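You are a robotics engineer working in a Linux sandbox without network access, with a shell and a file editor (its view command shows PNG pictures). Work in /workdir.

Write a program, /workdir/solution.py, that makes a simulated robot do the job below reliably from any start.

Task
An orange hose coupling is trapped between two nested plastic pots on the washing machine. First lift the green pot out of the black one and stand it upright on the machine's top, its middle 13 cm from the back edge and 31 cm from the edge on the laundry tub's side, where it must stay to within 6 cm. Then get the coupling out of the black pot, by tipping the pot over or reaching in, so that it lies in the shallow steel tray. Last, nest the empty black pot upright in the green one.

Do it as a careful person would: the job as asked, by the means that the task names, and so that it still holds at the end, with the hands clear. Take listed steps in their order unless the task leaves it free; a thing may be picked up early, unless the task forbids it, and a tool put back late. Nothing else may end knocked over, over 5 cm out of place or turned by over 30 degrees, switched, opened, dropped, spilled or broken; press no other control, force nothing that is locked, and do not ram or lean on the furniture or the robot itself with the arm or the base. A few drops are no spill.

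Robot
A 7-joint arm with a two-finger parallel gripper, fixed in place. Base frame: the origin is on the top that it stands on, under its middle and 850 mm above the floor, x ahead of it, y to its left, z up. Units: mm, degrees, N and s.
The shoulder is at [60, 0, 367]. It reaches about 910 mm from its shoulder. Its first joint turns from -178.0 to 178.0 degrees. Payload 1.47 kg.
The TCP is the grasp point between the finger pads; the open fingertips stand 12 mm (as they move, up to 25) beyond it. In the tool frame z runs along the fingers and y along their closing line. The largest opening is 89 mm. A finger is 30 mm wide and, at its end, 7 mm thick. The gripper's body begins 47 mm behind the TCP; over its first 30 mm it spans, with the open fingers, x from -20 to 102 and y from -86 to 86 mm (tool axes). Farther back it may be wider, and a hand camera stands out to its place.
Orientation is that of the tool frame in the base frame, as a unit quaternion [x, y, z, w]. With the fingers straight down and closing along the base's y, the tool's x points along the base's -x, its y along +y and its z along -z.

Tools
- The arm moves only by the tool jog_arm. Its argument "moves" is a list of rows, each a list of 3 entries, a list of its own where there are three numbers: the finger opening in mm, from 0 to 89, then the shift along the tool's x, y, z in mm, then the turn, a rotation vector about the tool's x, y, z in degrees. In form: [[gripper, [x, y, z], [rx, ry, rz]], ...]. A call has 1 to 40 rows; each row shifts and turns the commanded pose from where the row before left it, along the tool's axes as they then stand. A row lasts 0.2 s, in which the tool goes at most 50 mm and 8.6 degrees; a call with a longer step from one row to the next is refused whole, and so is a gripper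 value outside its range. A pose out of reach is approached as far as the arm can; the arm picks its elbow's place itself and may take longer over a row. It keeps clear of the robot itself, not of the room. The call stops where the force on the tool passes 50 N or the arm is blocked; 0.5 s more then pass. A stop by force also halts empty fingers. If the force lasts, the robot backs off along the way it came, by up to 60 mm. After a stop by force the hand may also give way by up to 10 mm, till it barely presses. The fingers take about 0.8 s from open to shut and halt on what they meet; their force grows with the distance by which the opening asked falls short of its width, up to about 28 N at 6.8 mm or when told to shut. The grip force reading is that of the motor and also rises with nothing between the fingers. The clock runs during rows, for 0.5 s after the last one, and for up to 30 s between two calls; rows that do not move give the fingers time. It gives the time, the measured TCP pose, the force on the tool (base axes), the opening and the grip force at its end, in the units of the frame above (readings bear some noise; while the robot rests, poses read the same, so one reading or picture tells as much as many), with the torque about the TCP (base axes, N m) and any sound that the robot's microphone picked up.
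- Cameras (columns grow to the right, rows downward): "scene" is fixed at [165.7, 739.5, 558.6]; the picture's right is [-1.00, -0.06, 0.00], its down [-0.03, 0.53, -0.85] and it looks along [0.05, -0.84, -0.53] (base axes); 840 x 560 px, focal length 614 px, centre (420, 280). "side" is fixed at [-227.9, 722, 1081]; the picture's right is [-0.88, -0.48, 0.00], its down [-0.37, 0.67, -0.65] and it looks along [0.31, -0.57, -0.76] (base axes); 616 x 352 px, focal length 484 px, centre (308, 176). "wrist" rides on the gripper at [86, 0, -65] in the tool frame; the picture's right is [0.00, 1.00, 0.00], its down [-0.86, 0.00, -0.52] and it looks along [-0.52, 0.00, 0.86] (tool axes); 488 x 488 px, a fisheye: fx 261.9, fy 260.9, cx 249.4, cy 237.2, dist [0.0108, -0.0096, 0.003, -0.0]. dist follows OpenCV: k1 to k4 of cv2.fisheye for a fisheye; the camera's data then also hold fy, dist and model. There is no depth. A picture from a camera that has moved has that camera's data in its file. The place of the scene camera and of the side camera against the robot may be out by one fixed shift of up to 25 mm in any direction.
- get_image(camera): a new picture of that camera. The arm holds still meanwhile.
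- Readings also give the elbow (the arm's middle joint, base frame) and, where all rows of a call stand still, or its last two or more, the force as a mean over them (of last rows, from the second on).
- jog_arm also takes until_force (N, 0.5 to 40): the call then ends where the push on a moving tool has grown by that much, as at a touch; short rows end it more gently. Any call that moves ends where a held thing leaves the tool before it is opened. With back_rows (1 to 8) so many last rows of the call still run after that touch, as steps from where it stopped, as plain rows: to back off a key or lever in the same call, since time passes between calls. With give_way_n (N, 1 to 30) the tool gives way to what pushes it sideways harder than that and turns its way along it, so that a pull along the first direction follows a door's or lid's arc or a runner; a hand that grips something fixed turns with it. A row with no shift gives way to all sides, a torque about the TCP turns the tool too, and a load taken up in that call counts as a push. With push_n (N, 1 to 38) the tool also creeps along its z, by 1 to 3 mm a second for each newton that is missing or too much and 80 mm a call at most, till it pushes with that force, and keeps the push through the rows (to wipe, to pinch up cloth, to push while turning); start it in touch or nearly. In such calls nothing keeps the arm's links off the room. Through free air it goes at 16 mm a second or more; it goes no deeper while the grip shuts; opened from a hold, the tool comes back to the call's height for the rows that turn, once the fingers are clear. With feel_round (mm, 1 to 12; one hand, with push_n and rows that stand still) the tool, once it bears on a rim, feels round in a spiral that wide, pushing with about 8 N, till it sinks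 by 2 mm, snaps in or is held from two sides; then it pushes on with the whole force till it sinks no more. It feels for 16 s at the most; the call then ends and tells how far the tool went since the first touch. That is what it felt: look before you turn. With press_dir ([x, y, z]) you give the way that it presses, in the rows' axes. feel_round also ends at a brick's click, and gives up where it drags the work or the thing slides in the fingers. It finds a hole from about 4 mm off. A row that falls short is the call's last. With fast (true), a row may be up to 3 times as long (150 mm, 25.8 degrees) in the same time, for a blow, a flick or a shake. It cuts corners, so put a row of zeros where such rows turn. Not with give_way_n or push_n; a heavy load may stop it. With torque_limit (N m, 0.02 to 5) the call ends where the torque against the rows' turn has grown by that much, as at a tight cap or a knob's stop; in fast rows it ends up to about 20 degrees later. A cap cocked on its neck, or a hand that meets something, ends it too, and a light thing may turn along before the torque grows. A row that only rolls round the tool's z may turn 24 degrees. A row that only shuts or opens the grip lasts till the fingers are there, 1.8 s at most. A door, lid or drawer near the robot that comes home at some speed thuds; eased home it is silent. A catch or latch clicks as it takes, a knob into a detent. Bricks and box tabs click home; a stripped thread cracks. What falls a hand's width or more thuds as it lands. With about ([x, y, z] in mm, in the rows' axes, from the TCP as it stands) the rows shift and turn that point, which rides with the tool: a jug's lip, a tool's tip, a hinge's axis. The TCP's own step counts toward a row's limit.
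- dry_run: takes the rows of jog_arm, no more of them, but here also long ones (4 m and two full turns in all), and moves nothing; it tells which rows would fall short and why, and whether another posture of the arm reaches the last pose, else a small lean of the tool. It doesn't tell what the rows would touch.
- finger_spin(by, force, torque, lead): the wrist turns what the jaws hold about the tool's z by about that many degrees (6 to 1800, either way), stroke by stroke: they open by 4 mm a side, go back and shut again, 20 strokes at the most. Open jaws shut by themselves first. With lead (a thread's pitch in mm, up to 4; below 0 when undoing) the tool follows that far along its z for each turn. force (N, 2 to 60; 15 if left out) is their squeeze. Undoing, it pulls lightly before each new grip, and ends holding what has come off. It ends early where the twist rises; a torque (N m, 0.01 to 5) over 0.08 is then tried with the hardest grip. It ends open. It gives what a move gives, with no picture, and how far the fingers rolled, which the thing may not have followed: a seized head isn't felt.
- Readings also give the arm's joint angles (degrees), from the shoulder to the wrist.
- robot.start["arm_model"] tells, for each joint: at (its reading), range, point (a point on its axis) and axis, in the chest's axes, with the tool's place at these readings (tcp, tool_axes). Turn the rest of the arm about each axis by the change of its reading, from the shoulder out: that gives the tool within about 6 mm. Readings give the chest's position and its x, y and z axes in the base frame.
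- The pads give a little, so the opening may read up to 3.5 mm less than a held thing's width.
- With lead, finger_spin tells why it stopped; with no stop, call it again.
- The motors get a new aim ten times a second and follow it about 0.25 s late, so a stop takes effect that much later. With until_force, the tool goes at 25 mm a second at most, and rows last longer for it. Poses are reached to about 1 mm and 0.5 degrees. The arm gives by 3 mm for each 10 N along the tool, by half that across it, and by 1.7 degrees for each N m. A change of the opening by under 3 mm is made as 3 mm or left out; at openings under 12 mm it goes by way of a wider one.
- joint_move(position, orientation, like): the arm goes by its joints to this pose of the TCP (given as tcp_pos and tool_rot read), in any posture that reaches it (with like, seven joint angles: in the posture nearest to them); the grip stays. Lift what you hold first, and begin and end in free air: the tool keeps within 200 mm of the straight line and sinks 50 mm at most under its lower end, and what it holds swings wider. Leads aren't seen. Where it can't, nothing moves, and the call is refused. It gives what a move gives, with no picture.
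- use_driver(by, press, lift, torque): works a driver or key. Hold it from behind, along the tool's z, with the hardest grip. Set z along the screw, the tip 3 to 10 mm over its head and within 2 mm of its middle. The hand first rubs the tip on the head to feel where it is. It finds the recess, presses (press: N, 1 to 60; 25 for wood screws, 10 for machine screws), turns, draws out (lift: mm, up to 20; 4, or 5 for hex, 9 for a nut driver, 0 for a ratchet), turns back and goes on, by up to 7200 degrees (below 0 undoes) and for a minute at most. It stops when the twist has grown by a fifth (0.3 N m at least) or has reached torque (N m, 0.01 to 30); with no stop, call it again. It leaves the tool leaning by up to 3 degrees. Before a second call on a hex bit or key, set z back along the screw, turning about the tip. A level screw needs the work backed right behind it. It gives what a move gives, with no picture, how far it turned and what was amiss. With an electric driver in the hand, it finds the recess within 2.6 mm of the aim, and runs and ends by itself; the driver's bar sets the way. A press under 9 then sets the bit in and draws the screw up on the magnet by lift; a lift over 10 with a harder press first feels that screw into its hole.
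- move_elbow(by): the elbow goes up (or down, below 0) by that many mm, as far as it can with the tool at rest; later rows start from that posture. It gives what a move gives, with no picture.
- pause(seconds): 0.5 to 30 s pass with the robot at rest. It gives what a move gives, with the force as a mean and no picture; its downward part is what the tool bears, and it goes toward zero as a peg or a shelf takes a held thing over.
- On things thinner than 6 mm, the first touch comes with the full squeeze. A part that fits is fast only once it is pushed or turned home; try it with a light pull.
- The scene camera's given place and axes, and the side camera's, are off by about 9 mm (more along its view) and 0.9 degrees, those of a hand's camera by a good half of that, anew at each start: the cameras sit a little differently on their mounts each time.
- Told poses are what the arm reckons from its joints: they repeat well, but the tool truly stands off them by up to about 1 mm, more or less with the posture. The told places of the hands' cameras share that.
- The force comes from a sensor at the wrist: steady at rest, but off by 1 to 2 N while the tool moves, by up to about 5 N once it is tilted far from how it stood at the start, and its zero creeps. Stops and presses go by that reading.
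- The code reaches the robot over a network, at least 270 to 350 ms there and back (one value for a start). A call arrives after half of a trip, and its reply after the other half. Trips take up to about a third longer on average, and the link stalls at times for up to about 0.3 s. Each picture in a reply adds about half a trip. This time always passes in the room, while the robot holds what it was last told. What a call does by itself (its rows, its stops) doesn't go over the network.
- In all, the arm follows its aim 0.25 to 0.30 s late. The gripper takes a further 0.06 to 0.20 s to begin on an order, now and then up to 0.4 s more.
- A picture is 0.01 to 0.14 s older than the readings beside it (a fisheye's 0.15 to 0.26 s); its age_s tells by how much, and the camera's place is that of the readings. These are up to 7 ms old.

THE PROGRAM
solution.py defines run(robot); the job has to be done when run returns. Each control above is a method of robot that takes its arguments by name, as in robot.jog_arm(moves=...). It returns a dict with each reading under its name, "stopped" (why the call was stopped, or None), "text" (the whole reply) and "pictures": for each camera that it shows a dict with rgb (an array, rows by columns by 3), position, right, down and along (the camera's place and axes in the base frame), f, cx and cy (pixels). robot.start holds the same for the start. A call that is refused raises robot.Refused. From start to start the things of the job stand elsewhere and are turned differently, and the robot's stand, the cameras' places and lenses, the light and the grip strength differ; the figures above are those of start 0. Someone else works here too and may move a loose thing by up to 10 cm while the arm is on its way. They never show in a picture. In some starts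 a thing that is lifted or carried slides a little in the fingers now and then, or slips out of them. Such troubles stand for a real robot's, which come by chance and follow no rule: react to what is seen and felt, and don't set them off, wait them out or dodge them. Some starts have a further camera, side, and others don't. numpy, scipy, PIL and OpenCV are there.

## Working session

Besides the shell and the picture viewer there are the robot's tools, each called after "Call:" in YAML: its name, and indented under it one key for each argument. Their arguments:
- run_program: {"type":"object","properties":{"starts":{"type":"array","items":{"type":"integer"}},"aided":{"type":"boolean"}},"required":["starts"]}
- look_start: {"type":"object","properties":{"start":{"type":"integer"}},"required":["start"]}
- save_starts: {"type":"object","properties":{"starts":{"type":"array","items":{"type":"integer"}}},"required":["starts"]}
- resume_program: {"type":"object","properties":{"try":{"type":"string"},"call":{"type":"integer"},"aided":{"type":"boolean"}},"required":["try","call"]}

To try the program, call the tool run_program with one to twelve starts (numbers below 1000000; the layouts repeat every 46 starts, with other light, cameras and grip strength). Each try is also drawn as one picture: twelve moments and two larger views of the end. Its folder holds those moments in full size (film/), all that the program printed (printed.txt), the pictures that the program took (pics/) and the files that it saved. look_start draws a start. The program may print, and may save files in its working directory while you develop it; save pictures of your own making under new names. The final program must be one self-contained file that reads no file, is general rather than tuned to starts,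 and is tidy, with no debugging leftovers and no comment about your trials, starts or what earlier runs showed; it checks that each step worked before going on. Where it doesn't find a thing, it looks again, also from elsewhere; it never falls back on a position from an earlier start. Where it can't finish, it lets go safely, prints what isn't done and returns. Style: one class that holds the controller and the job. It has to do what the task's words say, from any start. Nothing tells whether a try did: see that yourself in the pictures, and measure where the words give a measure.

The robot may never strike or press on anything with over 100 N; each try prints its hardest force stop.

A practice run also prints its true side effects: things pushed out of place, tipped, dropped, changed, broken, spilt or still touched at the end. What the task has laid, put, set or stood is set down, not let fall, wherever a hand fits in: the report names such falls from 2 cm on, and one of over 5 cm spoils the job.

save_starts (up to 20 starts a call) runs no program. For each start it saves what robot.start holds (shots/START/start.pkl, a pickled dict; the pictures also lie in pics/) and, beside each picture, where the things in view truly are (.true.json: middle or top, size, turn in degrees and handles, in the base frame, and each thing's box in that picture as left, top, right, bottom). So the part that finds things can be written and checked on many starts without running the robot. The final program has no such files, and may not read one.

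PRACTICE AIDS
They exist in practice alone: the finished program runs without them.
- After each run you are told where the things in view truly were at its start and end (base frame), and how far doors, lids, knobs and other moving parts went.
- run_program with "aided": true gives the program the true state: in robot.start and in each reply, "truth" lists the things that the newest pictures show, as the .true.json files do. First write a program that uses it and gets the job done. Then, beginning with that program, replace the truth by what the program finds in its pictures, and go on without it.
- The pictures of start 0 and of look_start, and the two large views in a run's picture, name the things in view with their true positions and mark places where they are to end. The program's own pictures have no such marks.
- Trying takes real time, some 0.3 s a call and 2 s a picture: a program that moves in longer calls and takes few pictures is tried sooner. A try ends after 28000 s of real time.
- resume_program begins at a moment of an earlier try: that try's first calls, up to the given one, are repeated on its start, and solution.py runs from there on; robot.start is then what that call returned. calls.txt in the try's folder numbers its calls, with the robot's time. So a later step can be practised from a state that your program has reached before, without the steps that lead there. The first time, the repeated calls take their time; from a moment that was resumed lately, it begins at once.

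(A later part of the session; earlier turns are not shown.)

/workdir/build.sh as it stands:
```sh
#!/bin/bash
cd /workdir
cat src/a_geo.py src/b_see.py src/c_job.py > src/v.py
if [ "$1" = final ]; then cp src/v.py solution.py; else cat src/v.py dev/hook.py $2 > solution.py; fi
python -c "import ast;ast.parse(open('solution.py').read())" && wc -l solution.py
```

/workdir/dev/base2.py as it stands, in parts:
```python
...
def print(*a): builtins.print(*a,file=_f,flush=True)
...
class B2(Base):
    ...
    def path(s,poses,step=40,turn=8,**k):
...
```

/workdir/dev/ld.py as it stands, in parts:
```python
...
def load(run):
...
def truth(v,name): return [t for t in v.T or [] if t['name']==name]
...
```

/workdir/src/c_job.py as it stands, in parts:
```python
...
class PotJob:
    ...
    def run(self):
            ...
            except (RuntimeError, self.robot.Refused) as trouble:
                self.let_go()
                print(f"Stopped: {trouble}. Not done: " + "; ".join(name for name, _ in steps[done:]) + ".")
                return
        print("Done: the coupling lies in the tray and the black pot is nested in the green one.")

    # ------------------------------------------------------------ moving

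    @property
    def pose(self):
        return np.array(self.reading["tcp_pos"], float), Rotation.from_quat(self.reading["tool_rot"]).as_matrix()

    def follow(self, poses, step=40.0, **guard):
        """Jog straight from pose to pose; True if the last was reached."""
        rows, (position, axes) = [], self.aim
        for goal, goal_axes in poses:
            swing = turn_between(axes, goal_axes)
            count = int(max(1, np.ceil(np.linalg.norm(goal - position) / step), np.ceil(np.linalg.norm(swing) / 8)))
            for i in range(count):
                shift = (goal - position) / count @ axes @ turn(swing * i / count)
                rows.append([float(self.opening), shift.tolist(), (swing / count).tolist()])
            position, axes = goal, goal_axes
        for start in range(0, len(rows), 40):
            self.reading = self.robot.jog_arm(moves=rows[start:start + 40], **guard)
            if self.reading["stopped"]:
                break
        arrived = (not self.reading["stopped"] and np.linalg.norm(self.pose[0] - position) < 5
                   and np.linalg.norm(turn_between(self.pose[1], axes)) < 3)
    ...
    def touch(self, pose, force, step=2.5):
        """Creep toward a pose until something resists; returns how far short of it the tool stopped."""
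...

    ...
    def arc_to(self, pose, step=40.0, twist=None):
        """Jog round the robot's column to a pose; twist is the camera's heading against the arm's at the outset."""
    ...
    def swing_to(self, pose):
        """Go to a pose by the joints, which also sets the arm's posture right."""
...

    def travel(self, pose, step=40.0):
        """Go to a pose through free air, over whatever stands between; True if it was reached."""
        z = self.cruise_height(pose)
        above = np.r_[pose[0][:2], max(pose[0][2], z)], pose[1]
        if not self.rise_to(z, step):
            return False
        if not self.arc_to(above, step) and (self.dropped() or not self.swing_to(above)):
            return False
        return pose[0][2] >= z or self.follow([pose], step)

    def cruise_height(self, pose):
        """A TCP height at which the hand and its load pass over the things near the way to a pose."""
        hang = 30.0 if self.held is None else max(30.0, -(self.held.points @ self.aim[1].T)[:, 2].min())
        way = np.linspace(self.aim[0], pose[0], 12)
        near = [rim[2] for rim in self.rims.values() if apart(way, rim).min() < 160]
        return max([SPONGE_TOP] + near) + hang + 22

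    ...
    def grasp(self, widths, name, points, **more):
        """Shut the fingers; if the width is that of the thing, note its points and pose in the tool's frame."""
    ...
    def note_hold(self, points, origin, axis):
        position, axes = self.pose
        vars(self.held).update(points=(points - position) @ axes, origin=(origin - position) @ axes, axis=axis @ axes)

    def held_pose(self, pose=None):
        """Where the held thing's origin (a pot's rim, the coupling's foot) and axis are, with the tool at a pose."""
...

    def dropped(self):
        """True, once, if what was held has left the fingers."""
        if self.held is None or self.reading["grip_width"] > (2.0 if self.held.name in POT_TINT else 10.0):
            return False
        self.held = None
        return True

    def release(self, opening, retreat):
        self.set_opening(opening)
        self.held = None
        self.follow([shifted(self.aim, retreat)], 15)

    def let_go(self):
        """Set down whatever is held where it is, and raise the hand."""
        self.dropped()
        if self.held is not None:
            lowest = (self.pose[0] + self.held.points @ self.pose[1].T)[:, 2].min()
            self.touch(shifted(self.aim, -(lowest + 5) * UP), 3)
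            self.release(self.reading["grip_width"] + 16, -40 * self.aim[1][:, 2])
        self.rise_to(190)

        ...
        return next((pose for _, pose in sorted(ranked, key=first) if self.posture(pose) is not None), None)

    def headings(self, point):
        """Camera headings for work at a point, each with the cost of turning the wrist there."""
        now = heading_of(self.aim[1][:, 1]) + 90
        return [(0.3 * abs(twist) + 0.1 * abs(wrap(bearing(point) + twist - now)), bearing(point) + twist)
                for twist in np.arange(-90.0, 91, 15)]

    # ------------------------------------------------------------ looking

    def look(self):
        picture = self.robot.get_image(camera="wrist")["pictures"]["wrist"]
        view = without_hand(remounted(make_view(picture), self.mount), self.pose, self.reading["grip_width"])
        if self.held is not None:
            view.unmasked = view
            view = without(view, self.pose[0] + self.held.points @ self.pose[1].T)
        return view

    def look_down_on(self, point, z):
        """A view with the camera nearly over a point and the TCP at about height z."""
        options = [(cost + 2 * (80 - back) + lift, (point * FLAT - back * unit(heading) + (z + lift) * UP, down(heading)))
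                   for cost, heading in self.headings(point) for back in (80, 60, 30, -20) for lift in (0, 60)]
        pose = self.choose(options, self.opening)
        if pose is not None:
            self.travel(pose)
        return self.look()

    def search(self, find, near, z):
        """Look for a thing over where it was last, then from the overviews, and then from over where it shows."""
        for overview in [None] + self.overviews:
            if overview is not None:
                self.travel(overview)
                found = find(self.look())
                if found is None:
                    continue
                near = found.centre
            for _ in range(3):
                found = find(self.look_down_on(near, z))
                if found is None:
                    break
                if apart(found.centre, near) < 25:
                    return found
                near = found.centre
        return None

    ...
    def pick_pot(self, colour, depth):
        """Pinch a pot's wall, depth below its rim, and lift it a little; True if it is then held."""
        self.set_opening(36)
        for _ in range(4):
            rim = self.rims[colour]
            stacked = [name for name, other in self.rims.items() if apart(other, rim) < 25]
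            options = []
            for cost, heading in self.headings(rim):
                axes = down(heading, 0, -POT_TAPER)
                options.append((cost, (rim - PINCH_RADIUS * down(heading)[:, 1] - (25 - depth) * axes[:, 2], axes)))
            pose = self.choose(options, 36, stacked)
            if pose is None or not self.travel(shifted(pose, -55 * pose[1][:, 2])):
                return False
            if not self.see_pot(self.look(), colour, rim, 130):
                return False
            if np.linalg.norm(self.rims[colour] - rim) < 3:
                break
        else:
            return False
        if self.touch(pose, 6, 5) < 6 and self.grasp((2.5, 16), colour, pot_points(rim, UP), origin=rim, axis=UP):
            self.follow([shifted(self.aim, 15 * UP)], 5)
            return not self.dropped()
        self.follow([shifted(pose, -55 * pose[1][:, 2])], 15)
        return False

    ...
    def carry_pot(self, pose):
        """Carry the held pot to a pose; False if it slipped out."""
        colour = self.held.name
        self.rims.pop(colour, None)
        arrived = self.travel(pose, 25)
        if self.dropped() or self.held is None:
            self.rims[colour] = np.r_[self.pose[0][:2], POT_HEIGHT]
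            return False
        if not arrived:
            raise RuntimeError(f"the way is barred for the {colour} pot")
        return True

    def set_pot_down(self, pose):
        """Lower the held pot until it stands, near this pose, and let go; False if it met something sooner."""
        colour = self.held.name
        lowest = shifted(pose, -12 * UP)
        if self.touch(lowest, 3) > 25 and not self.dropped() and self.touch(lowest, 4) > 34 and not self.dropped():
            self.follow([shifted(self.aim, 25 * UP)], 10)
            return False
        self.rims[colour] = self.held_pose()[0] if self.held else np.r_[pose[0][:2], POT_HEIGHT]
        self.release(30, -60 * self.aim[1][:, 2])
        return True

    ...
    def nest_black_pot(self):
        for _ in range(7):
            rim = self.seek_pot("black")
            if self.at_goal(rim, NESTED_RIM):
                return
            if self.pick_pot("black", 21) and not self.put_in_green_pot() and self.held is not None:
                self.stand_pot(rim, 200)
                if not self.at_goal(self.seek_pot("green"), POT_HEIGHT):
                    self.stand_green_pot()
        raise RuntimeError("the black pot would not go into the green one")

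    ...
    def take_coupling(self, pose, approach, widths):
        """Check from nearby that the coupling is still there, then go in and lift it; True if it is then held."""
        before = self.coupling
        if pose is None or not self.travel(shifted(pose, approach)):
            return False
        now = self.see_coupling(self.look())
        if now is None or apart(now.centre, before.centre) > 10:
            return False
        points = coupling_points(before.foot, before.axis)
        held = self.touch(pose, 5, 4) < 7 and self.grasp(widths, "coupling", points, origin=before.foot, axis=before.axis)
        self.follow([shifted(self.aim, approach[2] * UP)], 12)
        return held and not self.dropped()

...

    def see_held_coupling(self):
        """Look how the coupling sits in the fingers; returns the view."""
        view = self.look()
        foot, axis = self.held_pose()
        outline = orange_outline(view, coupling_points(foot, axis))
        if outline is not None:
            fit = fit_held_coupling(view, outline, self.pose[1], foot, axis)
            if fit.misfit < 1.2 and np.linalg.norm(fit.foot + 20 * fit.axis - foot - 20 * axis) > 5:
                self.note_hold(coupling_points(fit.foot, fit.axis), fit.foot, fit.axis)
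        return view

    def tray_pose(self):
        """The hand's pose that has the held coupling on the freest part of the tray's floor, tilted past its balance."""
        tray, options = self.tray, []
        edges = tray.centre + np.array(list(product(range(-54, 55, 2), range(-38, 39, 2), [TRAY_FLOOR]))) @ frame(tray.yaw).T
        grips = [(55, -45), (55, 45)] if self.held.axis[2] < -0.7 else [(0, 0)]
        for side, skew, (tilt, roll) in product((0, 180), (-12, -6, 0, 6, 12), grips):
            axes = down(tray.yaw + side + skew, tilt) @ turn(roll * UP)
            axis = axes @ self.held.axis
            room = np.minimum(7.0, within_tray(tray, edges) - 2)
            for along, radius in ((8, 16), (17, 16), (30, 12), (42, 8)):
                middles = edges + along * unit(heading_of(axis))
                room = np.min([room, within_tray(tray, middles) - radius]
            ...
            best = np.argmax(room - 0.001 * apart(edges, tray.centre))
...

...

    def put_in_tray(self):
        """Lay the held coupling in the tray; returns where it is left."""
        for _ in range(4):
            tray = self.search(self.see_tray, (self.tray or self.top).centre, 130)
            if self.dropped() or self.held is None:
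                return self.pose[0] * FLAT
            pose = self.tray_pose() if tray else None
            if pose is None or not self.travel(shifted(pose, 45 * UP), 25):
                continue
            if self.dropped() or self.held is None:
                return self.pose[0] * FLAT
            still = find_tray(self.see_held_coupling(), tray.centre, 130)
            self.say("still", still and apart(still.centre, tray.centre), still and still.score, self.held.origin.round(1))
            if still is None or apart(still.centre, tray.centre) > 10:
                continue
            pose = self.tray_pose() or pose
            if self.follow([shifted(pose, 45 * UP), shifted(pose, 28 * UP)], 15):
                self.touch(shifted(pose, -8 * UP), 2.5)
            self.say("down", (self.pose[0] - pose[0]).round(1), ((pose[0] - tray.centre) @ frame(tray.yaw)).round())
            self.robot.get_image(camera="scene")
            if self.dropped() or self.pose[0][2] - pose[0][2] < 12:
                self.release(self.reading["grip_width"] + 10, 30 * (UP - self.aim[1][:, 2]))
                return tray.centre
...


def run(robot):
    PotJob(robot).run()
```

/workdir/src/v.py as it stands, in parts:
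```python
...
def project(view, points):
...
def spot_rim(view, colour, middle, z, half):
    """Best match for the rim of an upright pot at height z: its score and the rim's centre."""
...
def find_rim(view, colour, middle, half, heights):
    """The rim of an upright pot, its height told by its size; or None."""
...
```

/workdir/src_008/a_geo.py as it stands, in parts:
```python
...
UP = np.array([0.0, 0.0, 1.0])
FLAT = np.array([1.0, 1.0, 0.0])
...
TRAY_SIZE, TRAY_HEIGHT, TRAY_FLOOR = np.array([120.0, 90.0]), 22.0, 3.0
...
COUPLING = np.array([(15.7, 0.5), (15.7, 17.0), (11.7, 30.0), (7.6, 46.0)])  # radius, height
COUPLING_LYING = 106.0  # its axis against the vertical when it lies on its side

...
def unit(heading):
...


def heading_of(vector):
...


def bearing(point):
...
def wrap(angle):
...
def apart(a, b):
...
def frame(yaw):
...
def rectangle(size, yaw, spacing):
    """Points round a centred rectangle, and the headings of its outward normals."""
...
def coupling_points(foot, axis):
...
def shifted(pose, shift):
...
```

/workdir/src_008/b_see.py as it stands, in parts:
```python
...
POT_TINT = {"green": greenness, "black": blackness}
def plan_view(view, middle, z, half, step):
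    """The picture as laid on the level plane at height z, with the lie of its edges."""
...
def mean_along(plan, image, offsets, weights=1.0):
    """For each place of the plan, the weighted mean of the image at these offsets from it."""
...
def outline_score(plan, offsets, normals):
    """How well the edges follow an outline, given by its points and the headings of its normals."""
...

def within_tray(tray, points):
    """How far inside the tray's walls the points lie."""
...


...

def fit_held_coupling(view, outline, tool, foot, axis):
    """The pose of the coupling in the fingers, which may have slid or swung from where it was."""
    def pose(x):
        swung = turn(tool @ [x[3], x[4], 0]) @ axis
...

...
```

View /tmp/a.png

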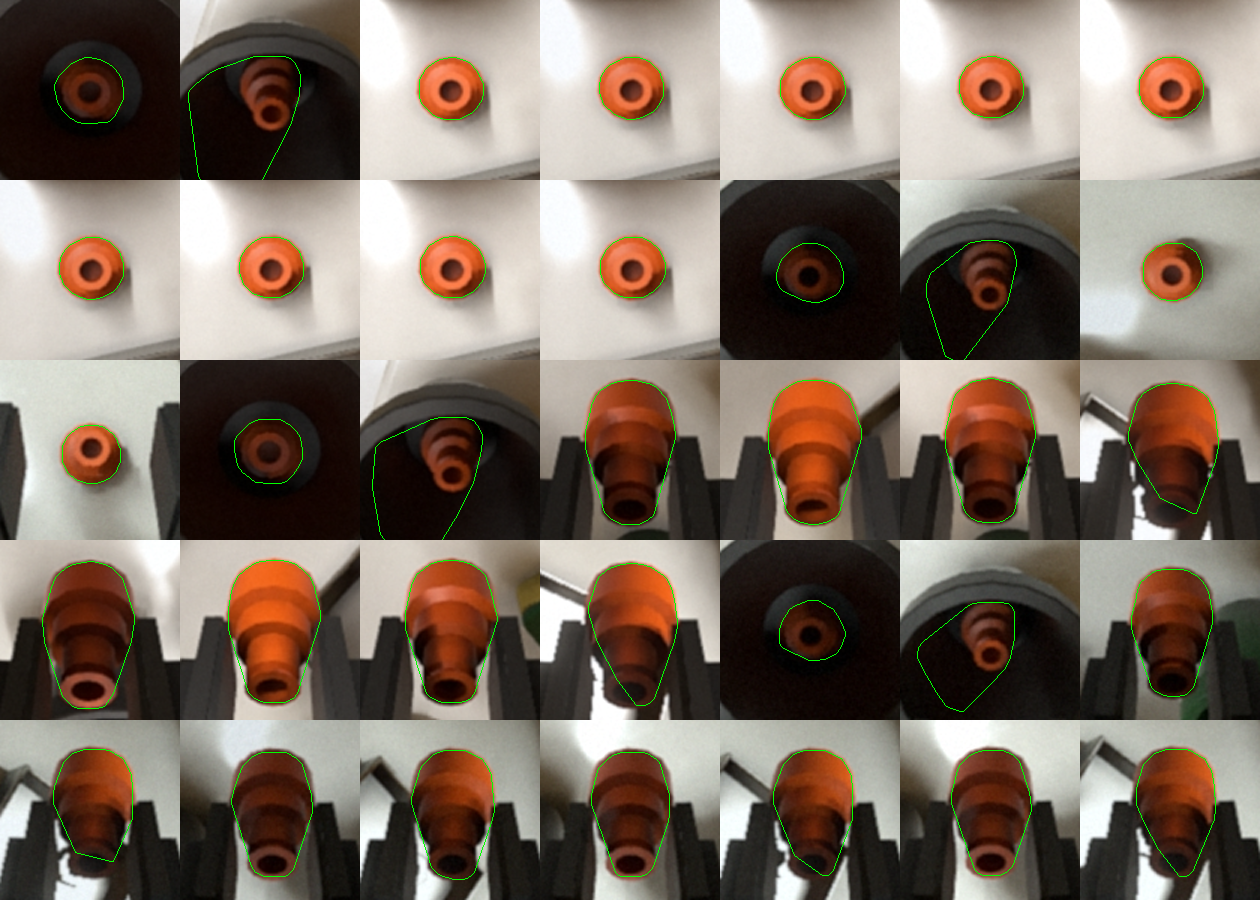

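```bash
cd /workdir && cat > dev/ed.py <<'E'
class Ed:
    def __init__(s,p): s.p='/workdir/src/'+p; s.s=open(s.p).read()
    def rep(s,a,b):
        assert s.s.count(a)==1,(s.s.count(a),a)
        s.s=s.s.replace(a,b)
    def cut(s,start,end,new=''):
        i=s.s.index(start); j=len(s.s) if end is None else s.s.index(end,i)
        s.s=s.s[:i]+new+s.s[j:]
    def save(s): open(s.p,'w').write(s.s)
E
python - <<'E'
import sys; sys.path.insert(0,'/workdir/dev')
from ed import Ed
b=Ed('b_see.py')
b.cut("\n\ndef fit_held_coupling(",None)
b.rep('''def within_tray(''','''def shows_tray(view, tray):
    """Whether those parts of the tray's outline that the view shows are still in their place."""
    plan = plan_view(view, tray.centre, TRAY_HEIGHT, 84, 1.0)
    points, normals = rectangle(TRAY_SIZE - 1, tray.yaw, plan.step)
    score = outline_score(plan, points, normals) / np.maximum(mean_along(plan, plan.seen, points), 0.3)
    return score[apart(plan.points, tray.centre) < 7].max() > 0.7


def within_tray(''')
b.save()
a=Ed('a_geo.py')
a.rep("COUPLING_LYING =","NECK_TAPER = 0.6  # width lost for each mm toward the tip\nCOUPLING_LYING =")
a.save()
c=Ed('c_job.py')
c.cut("    def see_held_coupling(self):","    def tray_pose(",'''    @property
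    def holds_neck(self):
        return self.held.axis[2] < -0.7

    def note_slide(self):
        """The neck tapers, so a narrower grip tells how far the coupling has slid out of the fingers."""
        if self.holds_neck:
            slide = (self.held.width - self.reading["grip_width"]) / NECK_TAPER
            foot, axis = self.held_pose()
            self.note_hold(coupling_points(foot - slide * axis, axis), foot - slide * axis, axis)

''')
c.rep("vars(self.held).update(points=(points - position) @ axes, origin=(origin - position) @ axes, axis=axis @ axes)",
'''vars(self.held).update(points=(points - position) @ axes, origin=(origin - position) @ axes, axis=axis @ axes,
                               width=self.reading["grip_width"])''')
c.rep('''        grips = [(55, -45), (55, 45)] if self.held.axis[2] < -0.7 else [(0, 0)]
        for side, skew, (tilt, roll) in product((0, 180), (-12, -6, 0, 6, 12), grips):
''','''        self.note_slide()
        tilt, roll = (55, -45) if self.holds_neck else (0, 0)
        for side, skew in product((0, 180), (-12, -6, 0, 6, 12)):
''')
c.rep('''            room = np.minimum(7.0, within_tray(tray, edges) - 2)
''','''            room = np.minimum(7.0, within_tray(tray, edges - 14 * unit(heading_of(axis))))
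''')
c.rep("((8, 16), (17, 16), (30, 12), (42, 8))","((4, 16), (17, 16), (30, 9), (42, 7))")
c.cut("    def put_in_tray(self):","def run(robot):",'''    def put_in_tray(self):
        """Lay the held coupling in the tray; returns where it is left."""
        for _ in range(4):
            tray = self.search(self.see_tray, (self.tray or self.top).centre, 140, twist=-75)
            pose = self.tray_pose() if self.holding() and tray else None
            if pose is not None:
                self.raise_elbow()
                if self.travel(shifted(pose, 45 * UP), 25) and self.holding() and shows_tray(self.look(), tray):
                    pose = self.tray_pose() or pose
                    if self.follow([shifted(pose, 45 * UP), shifted(pose, 28 * UP)], 15):
                        self.touch(shifted(pose, -10 * UP), 2.5)
                    self.say("down", (self.pose[0] - pose[0]).round(1), ((pose[0] - tray.centre) @ frame(tray.yaw)).round())
                    self.robot.get_image(camera="scene")
                    if self.holding() and self.pose[0][2] - pose[0][2] < 12:
                        self.release(self.reading["grip_width"] + 10, 30 * (UP - self.aim[1][:, 2]))
                        return tray.centre
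            if not self.holding():
                return self.pose[0] * FLAT
        raise RuntimeError("the coupling could not be set down in the tray")


''')
c.cut("    def dropped(self):","    def release(",'''    def holding(self):
        """Whether a thing is still in the fingers."""
        if self.held is not None and self.reading["grip_width"] < (2.0 if self.held.name in POT_TINT else 10.0):
            self.held = None
        return self.held is not None

''')
c.rep("if not self.arc_to(above, step) and (self.dropped() or not self.swing_to(above)):\n            return False\n",
 "loaded = self.holding()\n        if not self.arc_to(above, step) and (loaded != self.holding() or not self.swing_to(above)):\n            return False\n        if abs(self.reading[\"joint angles\"][2]) > 45:\n            self.raise_elbow()\n")
c.rep("    def travel(self, pose",'''    def raise_elbow(self):
        self.reading = self.robot.move_elbow(by=150.0)

    def travel(self, pose''')
c.rep("        self.dropped()\n        if self.held is not None:\n            lowest","        if self.holding():\n            lowest")
c.rep("hang = 30.0 if self.held is None else max(30.0, -(self.held.points @ self.aim[1].T)[:, 2].min())","hang = max(30.0, -(self.held.points @ self.aim[1].T)[:, 2].min()) if self.holding() else 30.0")
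c.rep("        if self.held is not None:\n            view.unmasked","        if self.holding():\n            view.unmasked")
c.rep("            return not self.dropped()\n","            return self.holding()\n")
c.rep("        if self.dropped() or self.held is None:\n            self.rims[colour]","        if not self.holding():\n            self.rims[colour]")
c.rep("> 25 and not self.dropped() and self.touch(lowest, 4) > 34 and not self.dropped():","> 25 and self.holding() and self.touch(lowest, 4) > 34 and self.holding():")
c.rep("self.held_pose()[0] if self.held else","self.held_pose()[0] if self.holding() else")
c.rep("and self.held is not None:\n                self.stand_pot","and self.holding():\n                self.stand_pot")
c.rep("return held and not self.dropped()","return self.holding()")
c.rep('''        held = self.touch(pose, 5, 4) < 7 and self.grasp(widths, "coupling", points, origin=before.foot, axis=before.axis)
''','''        if self.touch(pose, 5, 4) < 7:
            self.grasp(widths, "coupling", points, origin=before.foot, axis=before.axis)
''')
c.cut("    def headings(self, point):","    # ------------------------------------------------------------ looking",'''    def headings(self, point, twist=0.0):
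        """Camera headings for work at a point, each with its cost; twist is the best one against the arm's bearing."""
        now = heading_of(self.aim[1][:, 1]) + 90
        return [(0.3 * abs(other - twist) + 0.1 * abs(wrap(bearing(point) + other - now)), bearing(point) + other)
                for other in np.arange(-90.0, 91, 15)]

''')
c.rep("def look_down_on(self, point, z):","def look_down_on(self, point, z, twist=0.0):")
c.rep("for cost, heading in self.headings(point) for back","for cost, heading in self.headings(point, twist) for back")
c.rep("def search(self, find, near, z):","def search(self, find, near, z, twist=0.0):")
c.rep("self.look_down_on(near, z))","self.look_down_on(near, z, twist))")
c.save()
E
grep -n dropped src/c_job.py; ./build.sh
```

```text
1159 solution.py
```

Call:
run_program:
  starts: [0,12,15]
  aided: true

```text
start 0: the program ran to its end; ended at 240 s after 100 calls; force stops 0; side effects: none; picture: runs/010_start0/film.png
truly, at the start (base frame, mm): plastic pot middle [173.0, 252.0, 93.0], turned -135.0 degrees; washing machine top top [180.0, -67.0, 0.0], turned -135.0 degrees; parts tray middle [300.0, 110.0, 11.0], turned -135.0 degrees; plastic pot middle [172.0, 252.0, 41.0], turned -135.0 degrees; sponge middle [413.0, -3.0, 16.0]; tap spout middle [759.0, 273.0, 280.0], turned to 0.0 degrees (shut 0.0, open 60.0); hex nut middle [304.0, 108.0, 8.0], turned -115.0 degrees; hex nut middle [317.0, 142.0, 8.0], turned -135.0 degrees; hex nut middle [269.0, 94.0, 8.0], turned -95.0 degrees; cold tap middle [770.0, 173.0, 81.0], turned to 0.0 degrees (shut 0.0, open 85.0)
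truly, at the end (base frame, mm): plastic pot middle [278.0, -174.0, 41.0], turned 136.0 degrees; washing machine top top [180.0, -67.0, 0.0], turned -135.0 degrees; hose coupling middle [304.0, 81.0, 19.0], turned 129.0 degrees; parts tray middle [302.0, 110.0, 11.0], turned -136.0 degrees; plastic pot middle [237.0, 200.0, 41.0], turned -141.0 degrees; hex nut middle [271.0, 95.0, 8.0], turned -96.0 degrees; hex nut middle [306.0, 107.0, 8.0], turned -116.0 degrees; hex nut middle [320.0, 142.0, 8.0], turned -136.0 degrees; sponge middle [413.0, -3.0, 16.0]
truly, parts that move: tap spout turns from 0 (shut) to 60 (open) degrees: 0 at the start, 0 to 0 on the way, 0 at the end; cold tap turns from 0 (shut) to 85 (open) degrees: 0 at the start, 0 to 0 on the way, 0 at the end; washing machine soap drawer slides from 0 (shut) to 200 (open) mm: 0 at the start, 0 to 0 on the way, 0 at the end; washing machine program dial turns from 0 (shut) to 315 (open) degrees: 0 at the start, 0 to 0 on the way, 0 at the end
Stopped: the black pot is nowhere to be seen upright. Not done: nest the black pot in the green one.

start 12: the program ran to its end; ended at 179 s after 77 calls; force stops 0; side effects: none; picture: runs/010_start12/film.png
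truly, at the start (base frame, mm): plastic pot middle [327.0, 298.0, 93.0], turned -135.0 degrees; washing machine top top [251.0, 4.0, 0.0], turned -135.0 degrees; parts tray middle [454.0, 157.0, 11.0], turned -135.0 degrees; plastic pot middle [327.0, 298.0, 41.0], turned -135.0 degrees; hand towel middle [280.0, -272.0, 447.0], its own corners [[357.0, -186.0, 334.0], [194.0, -336.0, 339.0], [208.0, -351.0, 332.0], [365.0, -200.0, 338.0]], 6% lying open; hex nut middle [424.0, 141.0, 8.0], turned -95.0 degrees; sponge middle [567.0, 44.0, 16.0]; hex nut middle [458.0, 154.0, 8.0], turned -115.0 degrees; hex nut middle [472.0, 189.0, 8.0], turned -135.0 degrees
truly, at the end (base frame, mm): plastic pot middle [336.0, -108.0, 41.0], turned 159.0 degrees; washing machine top top [251.0, 4.0, 0.0], turned -135.0 degrees; hose coupling middle [453.0, 129.0, 21.0], turned 140.0 degrees; parts tray middle [458.0, 157.0, 11.0], turned -135.0 degrees; plastic pot middle [337.0, -107.0, 66.0], turned 159.0 degrees; hand towel middle [280.0, -272.0, 447.0], its own corners [[357.0, -186.0, 334.0], [194.0, -336.0, 339.0], [208.0, -351.0, 332.0], [365.0, -200.0, 338.0]], 6% lying open; hex nut middle [426.0, 142.0, 8.0], turned -95.0 degrees; hex nut middle [462.0, 154.0, 8.0], turned -115.0 degrees; sponge middle [567.0, 44.0, 16.0]; hex nut middle [475.0, 188.0, 8.0], turned -135.0 degrees
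truly, parts that move: washing machine soap drawer slides from 0 (shut) to 200 (open) mm: 0 at the start, 0 to 0 on the way, 0 at the end; washing machine program dial turns from 0 (shut) to 315 (open) degrees: 0 at the start, 0 to 0 on the way, 0 at the end; washing machine power button slides from 0 (shut) to 2 (open) mm: -0 at the start, -0 to -0 on the way, -0 at the end; cold tap turns from 0 (shut) to 85 (open) degrees: 0 at the start, 0 to 0 on the way, 0 at the end; tap spout turns from 0 (shut) to 60 (open) degrees: 0 at the start, 0 to 0 on the way, 0 at the end
Done: the coupling lies in the tray and the black pot is nested in the green one.

start 15: the program ran to its end; ended at 188 s after 77 calls; force stops 0; side effects: none; picture: runs/010_start15/film.png
truly, at the start (base frame, mm): plastic pot middle [284.0, 30.0, 93.0], turned 180.0 degrees; washing machine top top [180.0, -125.0, 0.0], turned 180.0 degrees; parts tray middle [274.0, -160.0, 11.0], turned 180.0 degrees; plastic pot middle [284.0, 30.0, 41.0], turned 180.0 degrees
truly, at the end (base frame, mm): plastic pot middle [176.0, -269.0, 41.0], turned 107.0 degrees; washing machine top top [180.0, -125.0, 0.0], turned 180.0 degrees; hose coupling middle [264.0, -188.0, 17.0], turned 76.0 degrees; parts tray middle [276.0, -162.0, 11.0], turned 179.0 degrees; plastic pot middle [176.0, -269.0, 66.0], turned 107.0 degrees; hex nut middle [243.0, -151.0, 8.0], turned -141.0 degrees; hex nut middle [277.0, -167.0, 8.0], turned -160.0 degrees; hex nut middle [311.0, -153.0, 8.0], turned 179.0 degrees; sponge middle [274.0, -320.0, 16.0]; hand towel middle [6.0, -340.0, 447.0], its own corners [[121.0, -334.0, 334.0], [-100.0, -325.0, 339.0], [-101.0, -346.0, 332.0],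 [117.0, -350.0, 338.0]], 6% lying open; washing machine soap drawer middle [366.0, 73.0, -80.0], slid to 0.0 (shut 0.0, open 200.0); washing machine program dial middle [185.0, 164.0, -73.0], turned to 0.0 degrees (shut 0.0, open 315.0)
truly, parts that move: washing machine soap drawer slides from 0 (shut) to 200 (open) mm: 0 at the start, 0 to 0 on the way, 0 at the end; washing machine program dial turns from 0 (shut) to 315 (open) degrees: 0 at the start, 0 to 0 on the way, 0 at the end
Done: the coupling lies in the tray and the black pot is nested in the green one.
```

```bash
cd /workdir && cut -c1-165 runs/010_start0/out.txt | sed -n '/take_coupling/,$p' | tail -n +9 | sed 's/(part[^)]*)//' | head -75; grep -h "# down" runs/010_*/out.txt
```

```text
114 jog arc_to<travel<look_down_on<search [252,175,159] F[0,0,0] w25.6 [20,-24,27,170,20,33,78] 
115 jog travel<look_down_on<search<put_in_tray [250,175,141] F[0,0,0] w25.6 [20,-18,29,171,20,27,79] 
PIC11 look_down_on<search<put_in_tray<lay_coupling [(plas,[278,-174,41],0),(hose,[250,176,108],0),,(plas,[172,252,41],0)]
120 mov raise_elbow<put_in_tray<lay_coupling [250,175,141] F[-1,0,0] w25.6 [20,-19,29,171,20,27,79] 
121 jog rise_to<travel<put_in_tray<lay_coupling [251,175,161] F[0,0,0] w25.6 [20,-24,27,170,20,34,78] 
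124 jog arc_to<travel<put_in_tray<lay_coupling [318,90,160] F[0,0,0] w25.6 [-2,30,31,121,-19,91,140] 
126 jog travel<put_in_tray<lay_coupling [318,90,93] F[0,0,0] w25.6 [1,39,27,119,-23,84,143] 
PIC12 put_in_tray<lay_coupling [(plas,[278,-174,41],0),(hose,[297,73,74],56),,(plas,[172,252,41],0)]
128 jog put_in_tray<lay_coupling [318,89,76] F[0,0,0] w25.6 [2,42,26,118,-24,82,143] 
131 jog touch<put_in_tray<lay_coupling [318,90,49] F[-1,0,1] w25.6 [3,46,24,117,-25,80,144] stopped in row 13: the force on the tool changed by as much 
  # down [-0.2  0.6  2. ] [ -3. -26.  47.]
PIC13 put_in_tray<lay_coupling [(plas,[278,-174,41],0),(hose,[297,74,30],55),,(plas,[172,252,41],0)]
133 jog set_opening<release<put_in_tray<lay_coupling [318,90,50] F[-1,0,4] w35.2 [3,46,24,117,-25,80,144] 
135 jog release<put_in_tray<lay_coupling [338,105,97] F[0,0,0] w35.2 [4,41,25,114,-22,86,142] 
136 jog rise_to<travel<look_down_on<search [337,105,134] F[0,1,0] w35.2 [3,36,26,115,-20,90,140] 
140 jog arc_to<travel<look_down_on<search [237,155,150] F[0,0,0] w35.2 [26,-27,21,175,19,31,64] 
PIC14 look_down_on<search<seek_coupling<lay_coupling [(plas,[278,-174,41],0),(hose,[304,81,19],84),,(plas,[172,252,41],0)]
  # see_pot None
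  # see_coupling tray [303.0,81.6,16.6] stands=False 0.7
146 jog arc_to<travel<look_down_on<search [258,146,150] F[0,0,0] w35.2 [18,-24,24,173,20,30,80] 
PIC15 look_down_on<search<seek_coupling<lay_coupling [(plas,[278,-174,41],0),(hose,[304,81,19],84),,(plas,[172,252,41],0)]
  # see_pot None
  # see_coupling tray [303.4,83.0,16.6] stands=False 0.5
154 jog arc_to<travel<look_down_on<search [92,242,152] F[0,0,0] w35.2 [56,-27,35,173,28,33,58] 
PIC16 look_down_on<search<seek_pot<nest_black_pot [(plas,[278,-174,41],0),(hose,[304,81,19],84),,(plas,[172,252,41],0)]
  # see_pot black [172.0,252.6,81.1] 1.00 0.98
156 jog set_opening<pick_pot<nest_black_pot [93,242,152] F[0,0,0] w35.2 [56,-27,34,173,28,33,58] 
159 jog arc_to<travel<pick_pot<nest_black_pot [124,272,140] F[0,0,0] w35.2 [48,-13,37,165,-6,29,23] 
PIC17 pick_pot<nest_black_pot [(plas,[278,-174,41],0),(hose,[304,81,19],84),,(plas,[172,252,41],0)]
  # see_pot black [172.0,252.6,80.6] 0.89 0.95
163 jog touch<pick_pot<nest_black_pot [134,268,86] F[0,0,0] w35.2 [37,6,36,162,-45,20,51] 
165 jog set_opening<grasp<pick_pot<nest_black_pot [134,268,86] F[0,0,0] w9.6 [37,6,36,162,-45,20,51] 
166 jog pick_pot<nest_black_pot [133,268,100] F[0,0,0] w9.6 [37,0,40,164,-31,21,40] 
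168 jog rise_to<travel<carry_pot<put_in_green_pot [133,268,190] F[0,0,0] w9.6 [52,-25,32,164,4,41,12] 
175 jog arc_to<travel<carry_pot<put_in_green_pot [293,-136,188] F[0,0,0] w9.6 [-17,-25,-8,167,-22,41,16] 
176 jog travel<carry_pot<put_in_green_pot<nest_black_pot [294,-136,186] F[0,0,0] w9.6 [-17,-25,-8,167,-22,40,16] 
PIC18 see_held_pot<put_in_green_pot<nest_black_pot [(plas,[278,-174,41],0),(hose,[304,81,19],84),,(plas,[277,-175,141],0)]
  # see_pot None
178 jog rise_to<travel<carry_pot<stand_pot [294,-136,188] F[-1,0,0] w9.6 [-17,-25,-8,167,-22,41,16] 
185 jog arc_to<travel<carry_pot<stand_pot [166,272,189] F[0,0,0] w9.6 [44,-21,33,161,1,40,13] 
186 jog travel<carry_pot<stand_pot<nest_black_pot [166,272,141] F[0,0,-1] w9.6 [38,-10,38,162,-9,29,22] 
PIC19 see_held_pot<stand_pot<nest_black_pot [(plas,[278,-174,41],0),(hose,[304,81,19],84),,(plas,[203,251,96],0)]
191 jog stand_pot<nest_black_pot [166,270,110] F[0,0,0] w9.6 [31,-1,40,162,-26,23,35] 
194 jog touch<set_pot_down<stand_pot<nest_black_pot [166,271,85] F[-1,0,1] w9.6 [32,8,36,160,-46,22,50] stopped in row 12: the force on the tool changed by as much 
196 jog set_opening<release<set_pot_down<stand_pot [166,271,85] F[0,0,0] w29.5 [32,8,36,160,-46,22,50] 
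198 jog release<set_pot_down<stand_pot<nest_black_pot [155,276,144] F[0,0,0] w29.5 [38,-12,41,162,-6,30,22] 
202 jog arc_to<travel<look_down_on<search [200,-203,152] F[0,0,0] w29.5 [-29,-26,-34,172,-27,33,-59] 
PIC20 look_down_on<search<seek_pot<nest_black_pot [(plas,[278,-174,41],0),(hose,[304,81,19],84),,(plas,[203,250,41],0)]
  # see_pot green [277.3,-172.9,81.1] 1.00 1.09
208 jog arc_to<travel<look_down_on<search [124,230,154] F[0,0,0] w29.5 [50,-29,34,174,28,34,41] 
PIC21 look_down_on<search<seek_pot<nest_black_pot [(plas,[278,-174,41],0),(hose,[304,81,19],84),,(plas,[203,250,41],0)]
  # see_pot black [203.4,251.3,81.4] 1.00 0.69
210 jog set_opening<pick_pot<nest_black_pot [125,230,153] F[0,0,0] w35.5 [50,-29,33,174,28,34,41] 
213 jog arc_to<travel<pick_pot<nest_black_pot [157,278,141] F[0,0,0] w35.5 [36,-10,41,162,-8,29,24] 
PIC22 pick_pot<nest_black_pot [(plas,[278,-174,41],0),(hose,[304,81,19],84),,(plas,[203,250,41],0)]
  # see_pot black [203.0,250.6,80.5] 0.89 1.04
217 jog touch<pick_pot<nest_black_pot [166,272,86] F[0,0,0] w35.5 [29,8,38,160,-47,22,52] 
219 jog set_opening<grasp<pick_pot<nest_black_pot [166,272,86] F[0,0,0] w0.0 [29,8,38,160,-47,22,52] 
220 jog set_opening<grasp<pick_pot<nest_black_pot [166,272,86] F[0,0,0] w36.0 [29,8,38,160,-47,22,52] 
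222 jog pick_pot<nest_black_pot [157,277,140] F[0,0,0] w36.0 [35,-11,43,162,-7,29,24] 
225 jog arc_to<travel<look_down_on<search [223,172,152] F[0,0,0] w36.0 [45,-26,2,175,2,31,-60] 
PIC23 look_down_on<search<seek_pot<nest_black_pot [(plas,[278,-174,41],0),(hose,[304,81,19],84),,(plas,[237,200,41],0)]
  # see_pot black [237.4,201.1,80.7] 0.93 0.86
228 jog arc_to<travel<look_down_on<search [262,124,152] F[0,0,-1] w36.0 [36,-26,-6,175,-5,31,-74] 
PIC24 look_down_on<search<seek_pot<nest_black_pot [(plas,[278,-174,41],0),(hose,[304,81,19],84),,(plas,[237,200,41],0)]
  # see_pot None
232 jog arc_to<travel<search<seek_pot [169,225,411] F[0,0,0] w36.0 [38,-49,17,140,13,87,-15] 
PIC25 search<seek_pot<nest_black_pot [(plas,[278,-174,41],0),(hose,[304,81,19],84),,(plas,[237,200,41],0)]
  # see_pot black [237.7,201.5,79.6] 0.91 1.01
236 jog arc_to<travel<look_down_on<search [262,125,151] F[0,0,0] w36.0 [36,-26,-6,175,-6,30,-73] 
PIC26 look_down_on<search<seek_pot<nest_black_pot [(plas,[278,-174,41],0),(hose,[304,81,19],84),,(plas,[237,200,41],0)]
  # see_pot None
240 jog arc_to<travel<search<seek_pot [287,101,411] F[0,0,0] w36.0 [13,-47,7,141,5,86,-6] 
PIC27 search<seek_pot<nest_black_pot [(plas,[278,-174,41],0),(hose,[304,81,19],84),,(plas,[237,200,41],0)]
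  # see_pot None
  # down [-0.2  0.6  2. ] [ -3. -26.  47.]
  # down [ 0.6 -0.8  3. ] [ -6. -25.  47.]
  # down [-0.6 -0.2  3.2] [ -5. -25.  46.]
```

View /workdir/runs/010_start12/film.png

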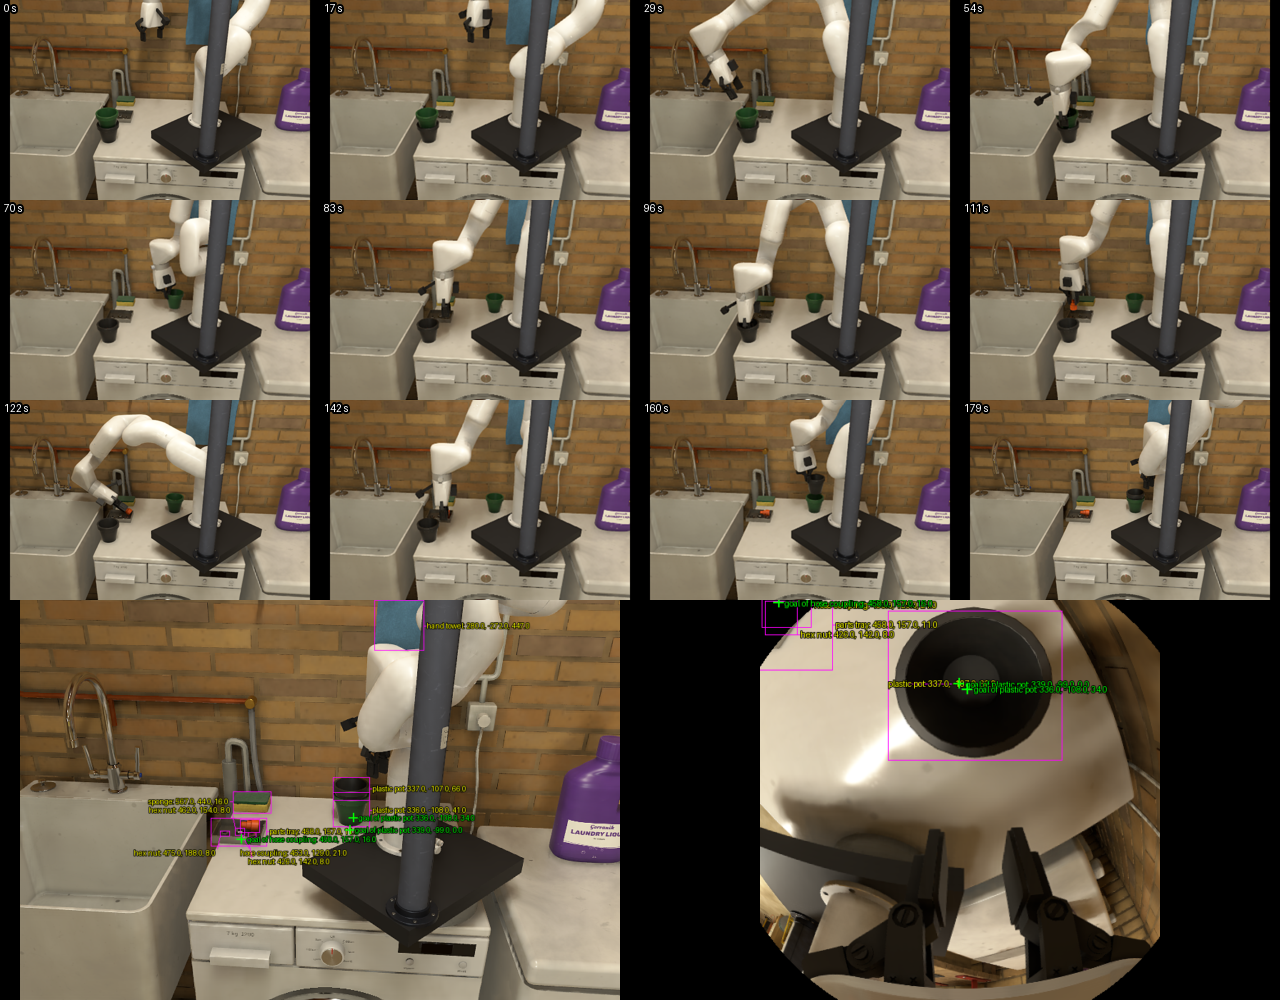

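```bash
cd /workdir && cat > /tmp/t.py <<'E'
import sys; sys.path.insert(0,'/workdir/dev')
from ld import *
V=load('010_start0'); ims=[cv2.resize(V[i].raw,(400,400)) for i in (18,24,27)]
for run in ('010_start0','010_start12','010_start15'):
    V=load(run)
    i=[k for k,v in enumerate(V) if v.cam=='scene'][0]
    v=V[i]; m=project(v,v.tcp).astype(int)-55
    ims.append(cv2.resize(v.raw[m[1]:m[1]+110,m[0]:m[0]+110],(400,400),interpolation=cv2.INTER_CUBIC))
for run in ('010_start0','010_start12','010_start15'):
    V=load(run)
    i=[k for k,v in enumerate(V) if v.cam=='scene'][0]
    v=V[i+1]; k=truth(v,'hose coupling')[0]; print(k['centre'],k['tilt']); m=np.maximum(project(v,np.array(truth(v,'parts tray')[0]['centre'])).astype(int)-110,0)
    ims.append(cv2.resize(v.raw[m[1]:m[1]+220,m[0]:m[0]+220],(400,400),interpolation=cv2.INTER_CUBIC))
save(ims,3)
E
python /tmp/t.py
```

```text
[304.0, 81.0, 19.0] 84
[453.0, 129.0, 21.0] 83
[264.0, -188.0, 17.0] 106
```

View /tmp/a.png

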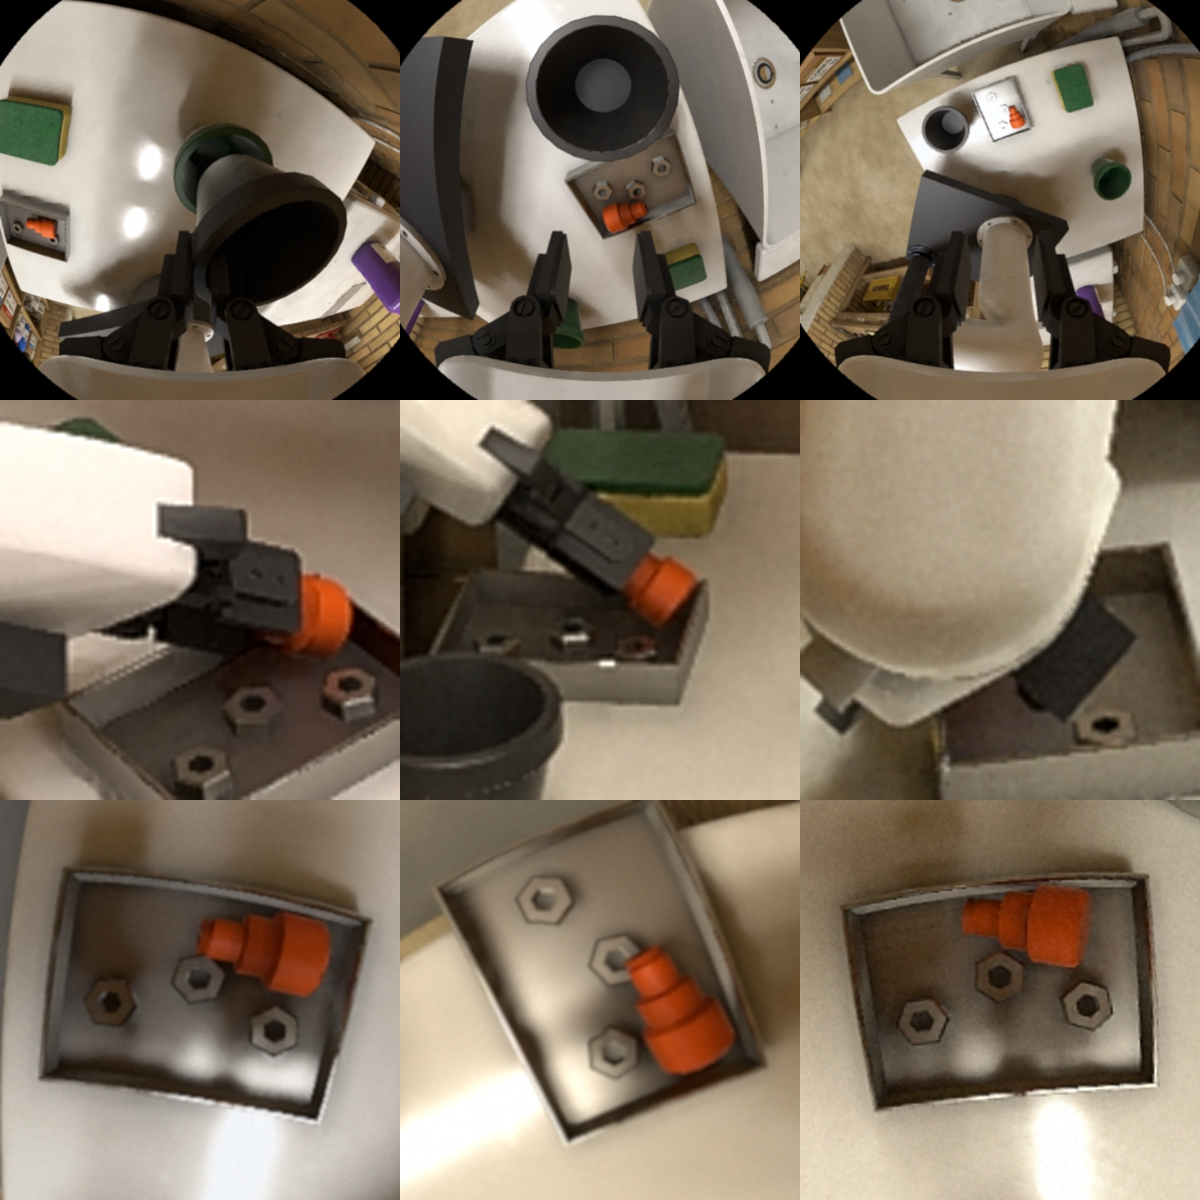

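```bash
cd /workdir && cat > /tmp/t.py <<'E'
import sys; sys.path.insert(0,'/workdir/dev')
from ld import *
V=load('010_start0'); mid=np.array([184,-68,0.])
for i in (14,23,24,25,26,27):
    v=V[i]
    print(i,[(round(s,2),c.round().tolist()) for s,c in (spot_rim(v,'black',mid,z,330) for z in (81.5,106.5))], find_rim(v,'black',mid,330,(81.5,106.5)))
    print('  local',spot_rim(v,'black',np.array([237,200,0.]),81.5,10))
E
python /tmp/t.py
```

```text
14 [(0.36, [-74.0, 80.0, 82.0]), (0.27, [6.0, 96.0, 106.0])] None
  local (0.13672982156276703, array([223. , 218. ,  81.5]))
23 [(0.86, [236.0, 202.0, 82.0]), (0.37, [246.0, 204.0, 106.0])] namespace(centre=array([237.40873326, 201.06052586,  80.72164932]), axis=array([0., 0., 1.]), share=np.float64(0.9333333333333333), score=0.8571711778640747)
  local (0.8476393222808838, array([237. , 202. ,  81.5]))
24 [(0.54, [240.0, 198.0, 82.0]), (0.24, [138.0, 94.0, 106.0])] namespace(centre=array([237.11167922, 199.95128456,  58.66369075]), axis=array([0., 0., 1.]), share=np.float64(1.0), score=0.8824189901351929)
  local (0.5398948192596436, array([241. , 198. ,  81.5]))
25 [(0.8, [238.0, 202.0, 82.0]), (0.43, [240.0, 214.0, 106.0])] namespace(centre=array([237.65207723, 201.48900516,  79.60295158]), axis=array([0., 0., 1.]), share=np.float64(0.9083333333333333), score=1.0090668201446533)
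  local (0.8013576865196228, array([239. , 202. ,  81.5]))
26 [(0.55, [240.0, 198.0, 82.0]), (0.25, [126.0, 96.0, 106.0])] namespace(centre=array([237.21257796, 199.41555135,  58.92304123]), axis=array([0., 0., 1.]), share=np.float64(1.0), score=0.8748486638069153)
  local (0.5445394515991211, array([241. , 198. ,  81.5]))
27 [(0.49, [104.0, -102.0, 82.0]), (0.4, [118.0, -82.0, 106.0])] None
  local (0.42655518651008606, array([243. , 198. ,  81.5]))
```

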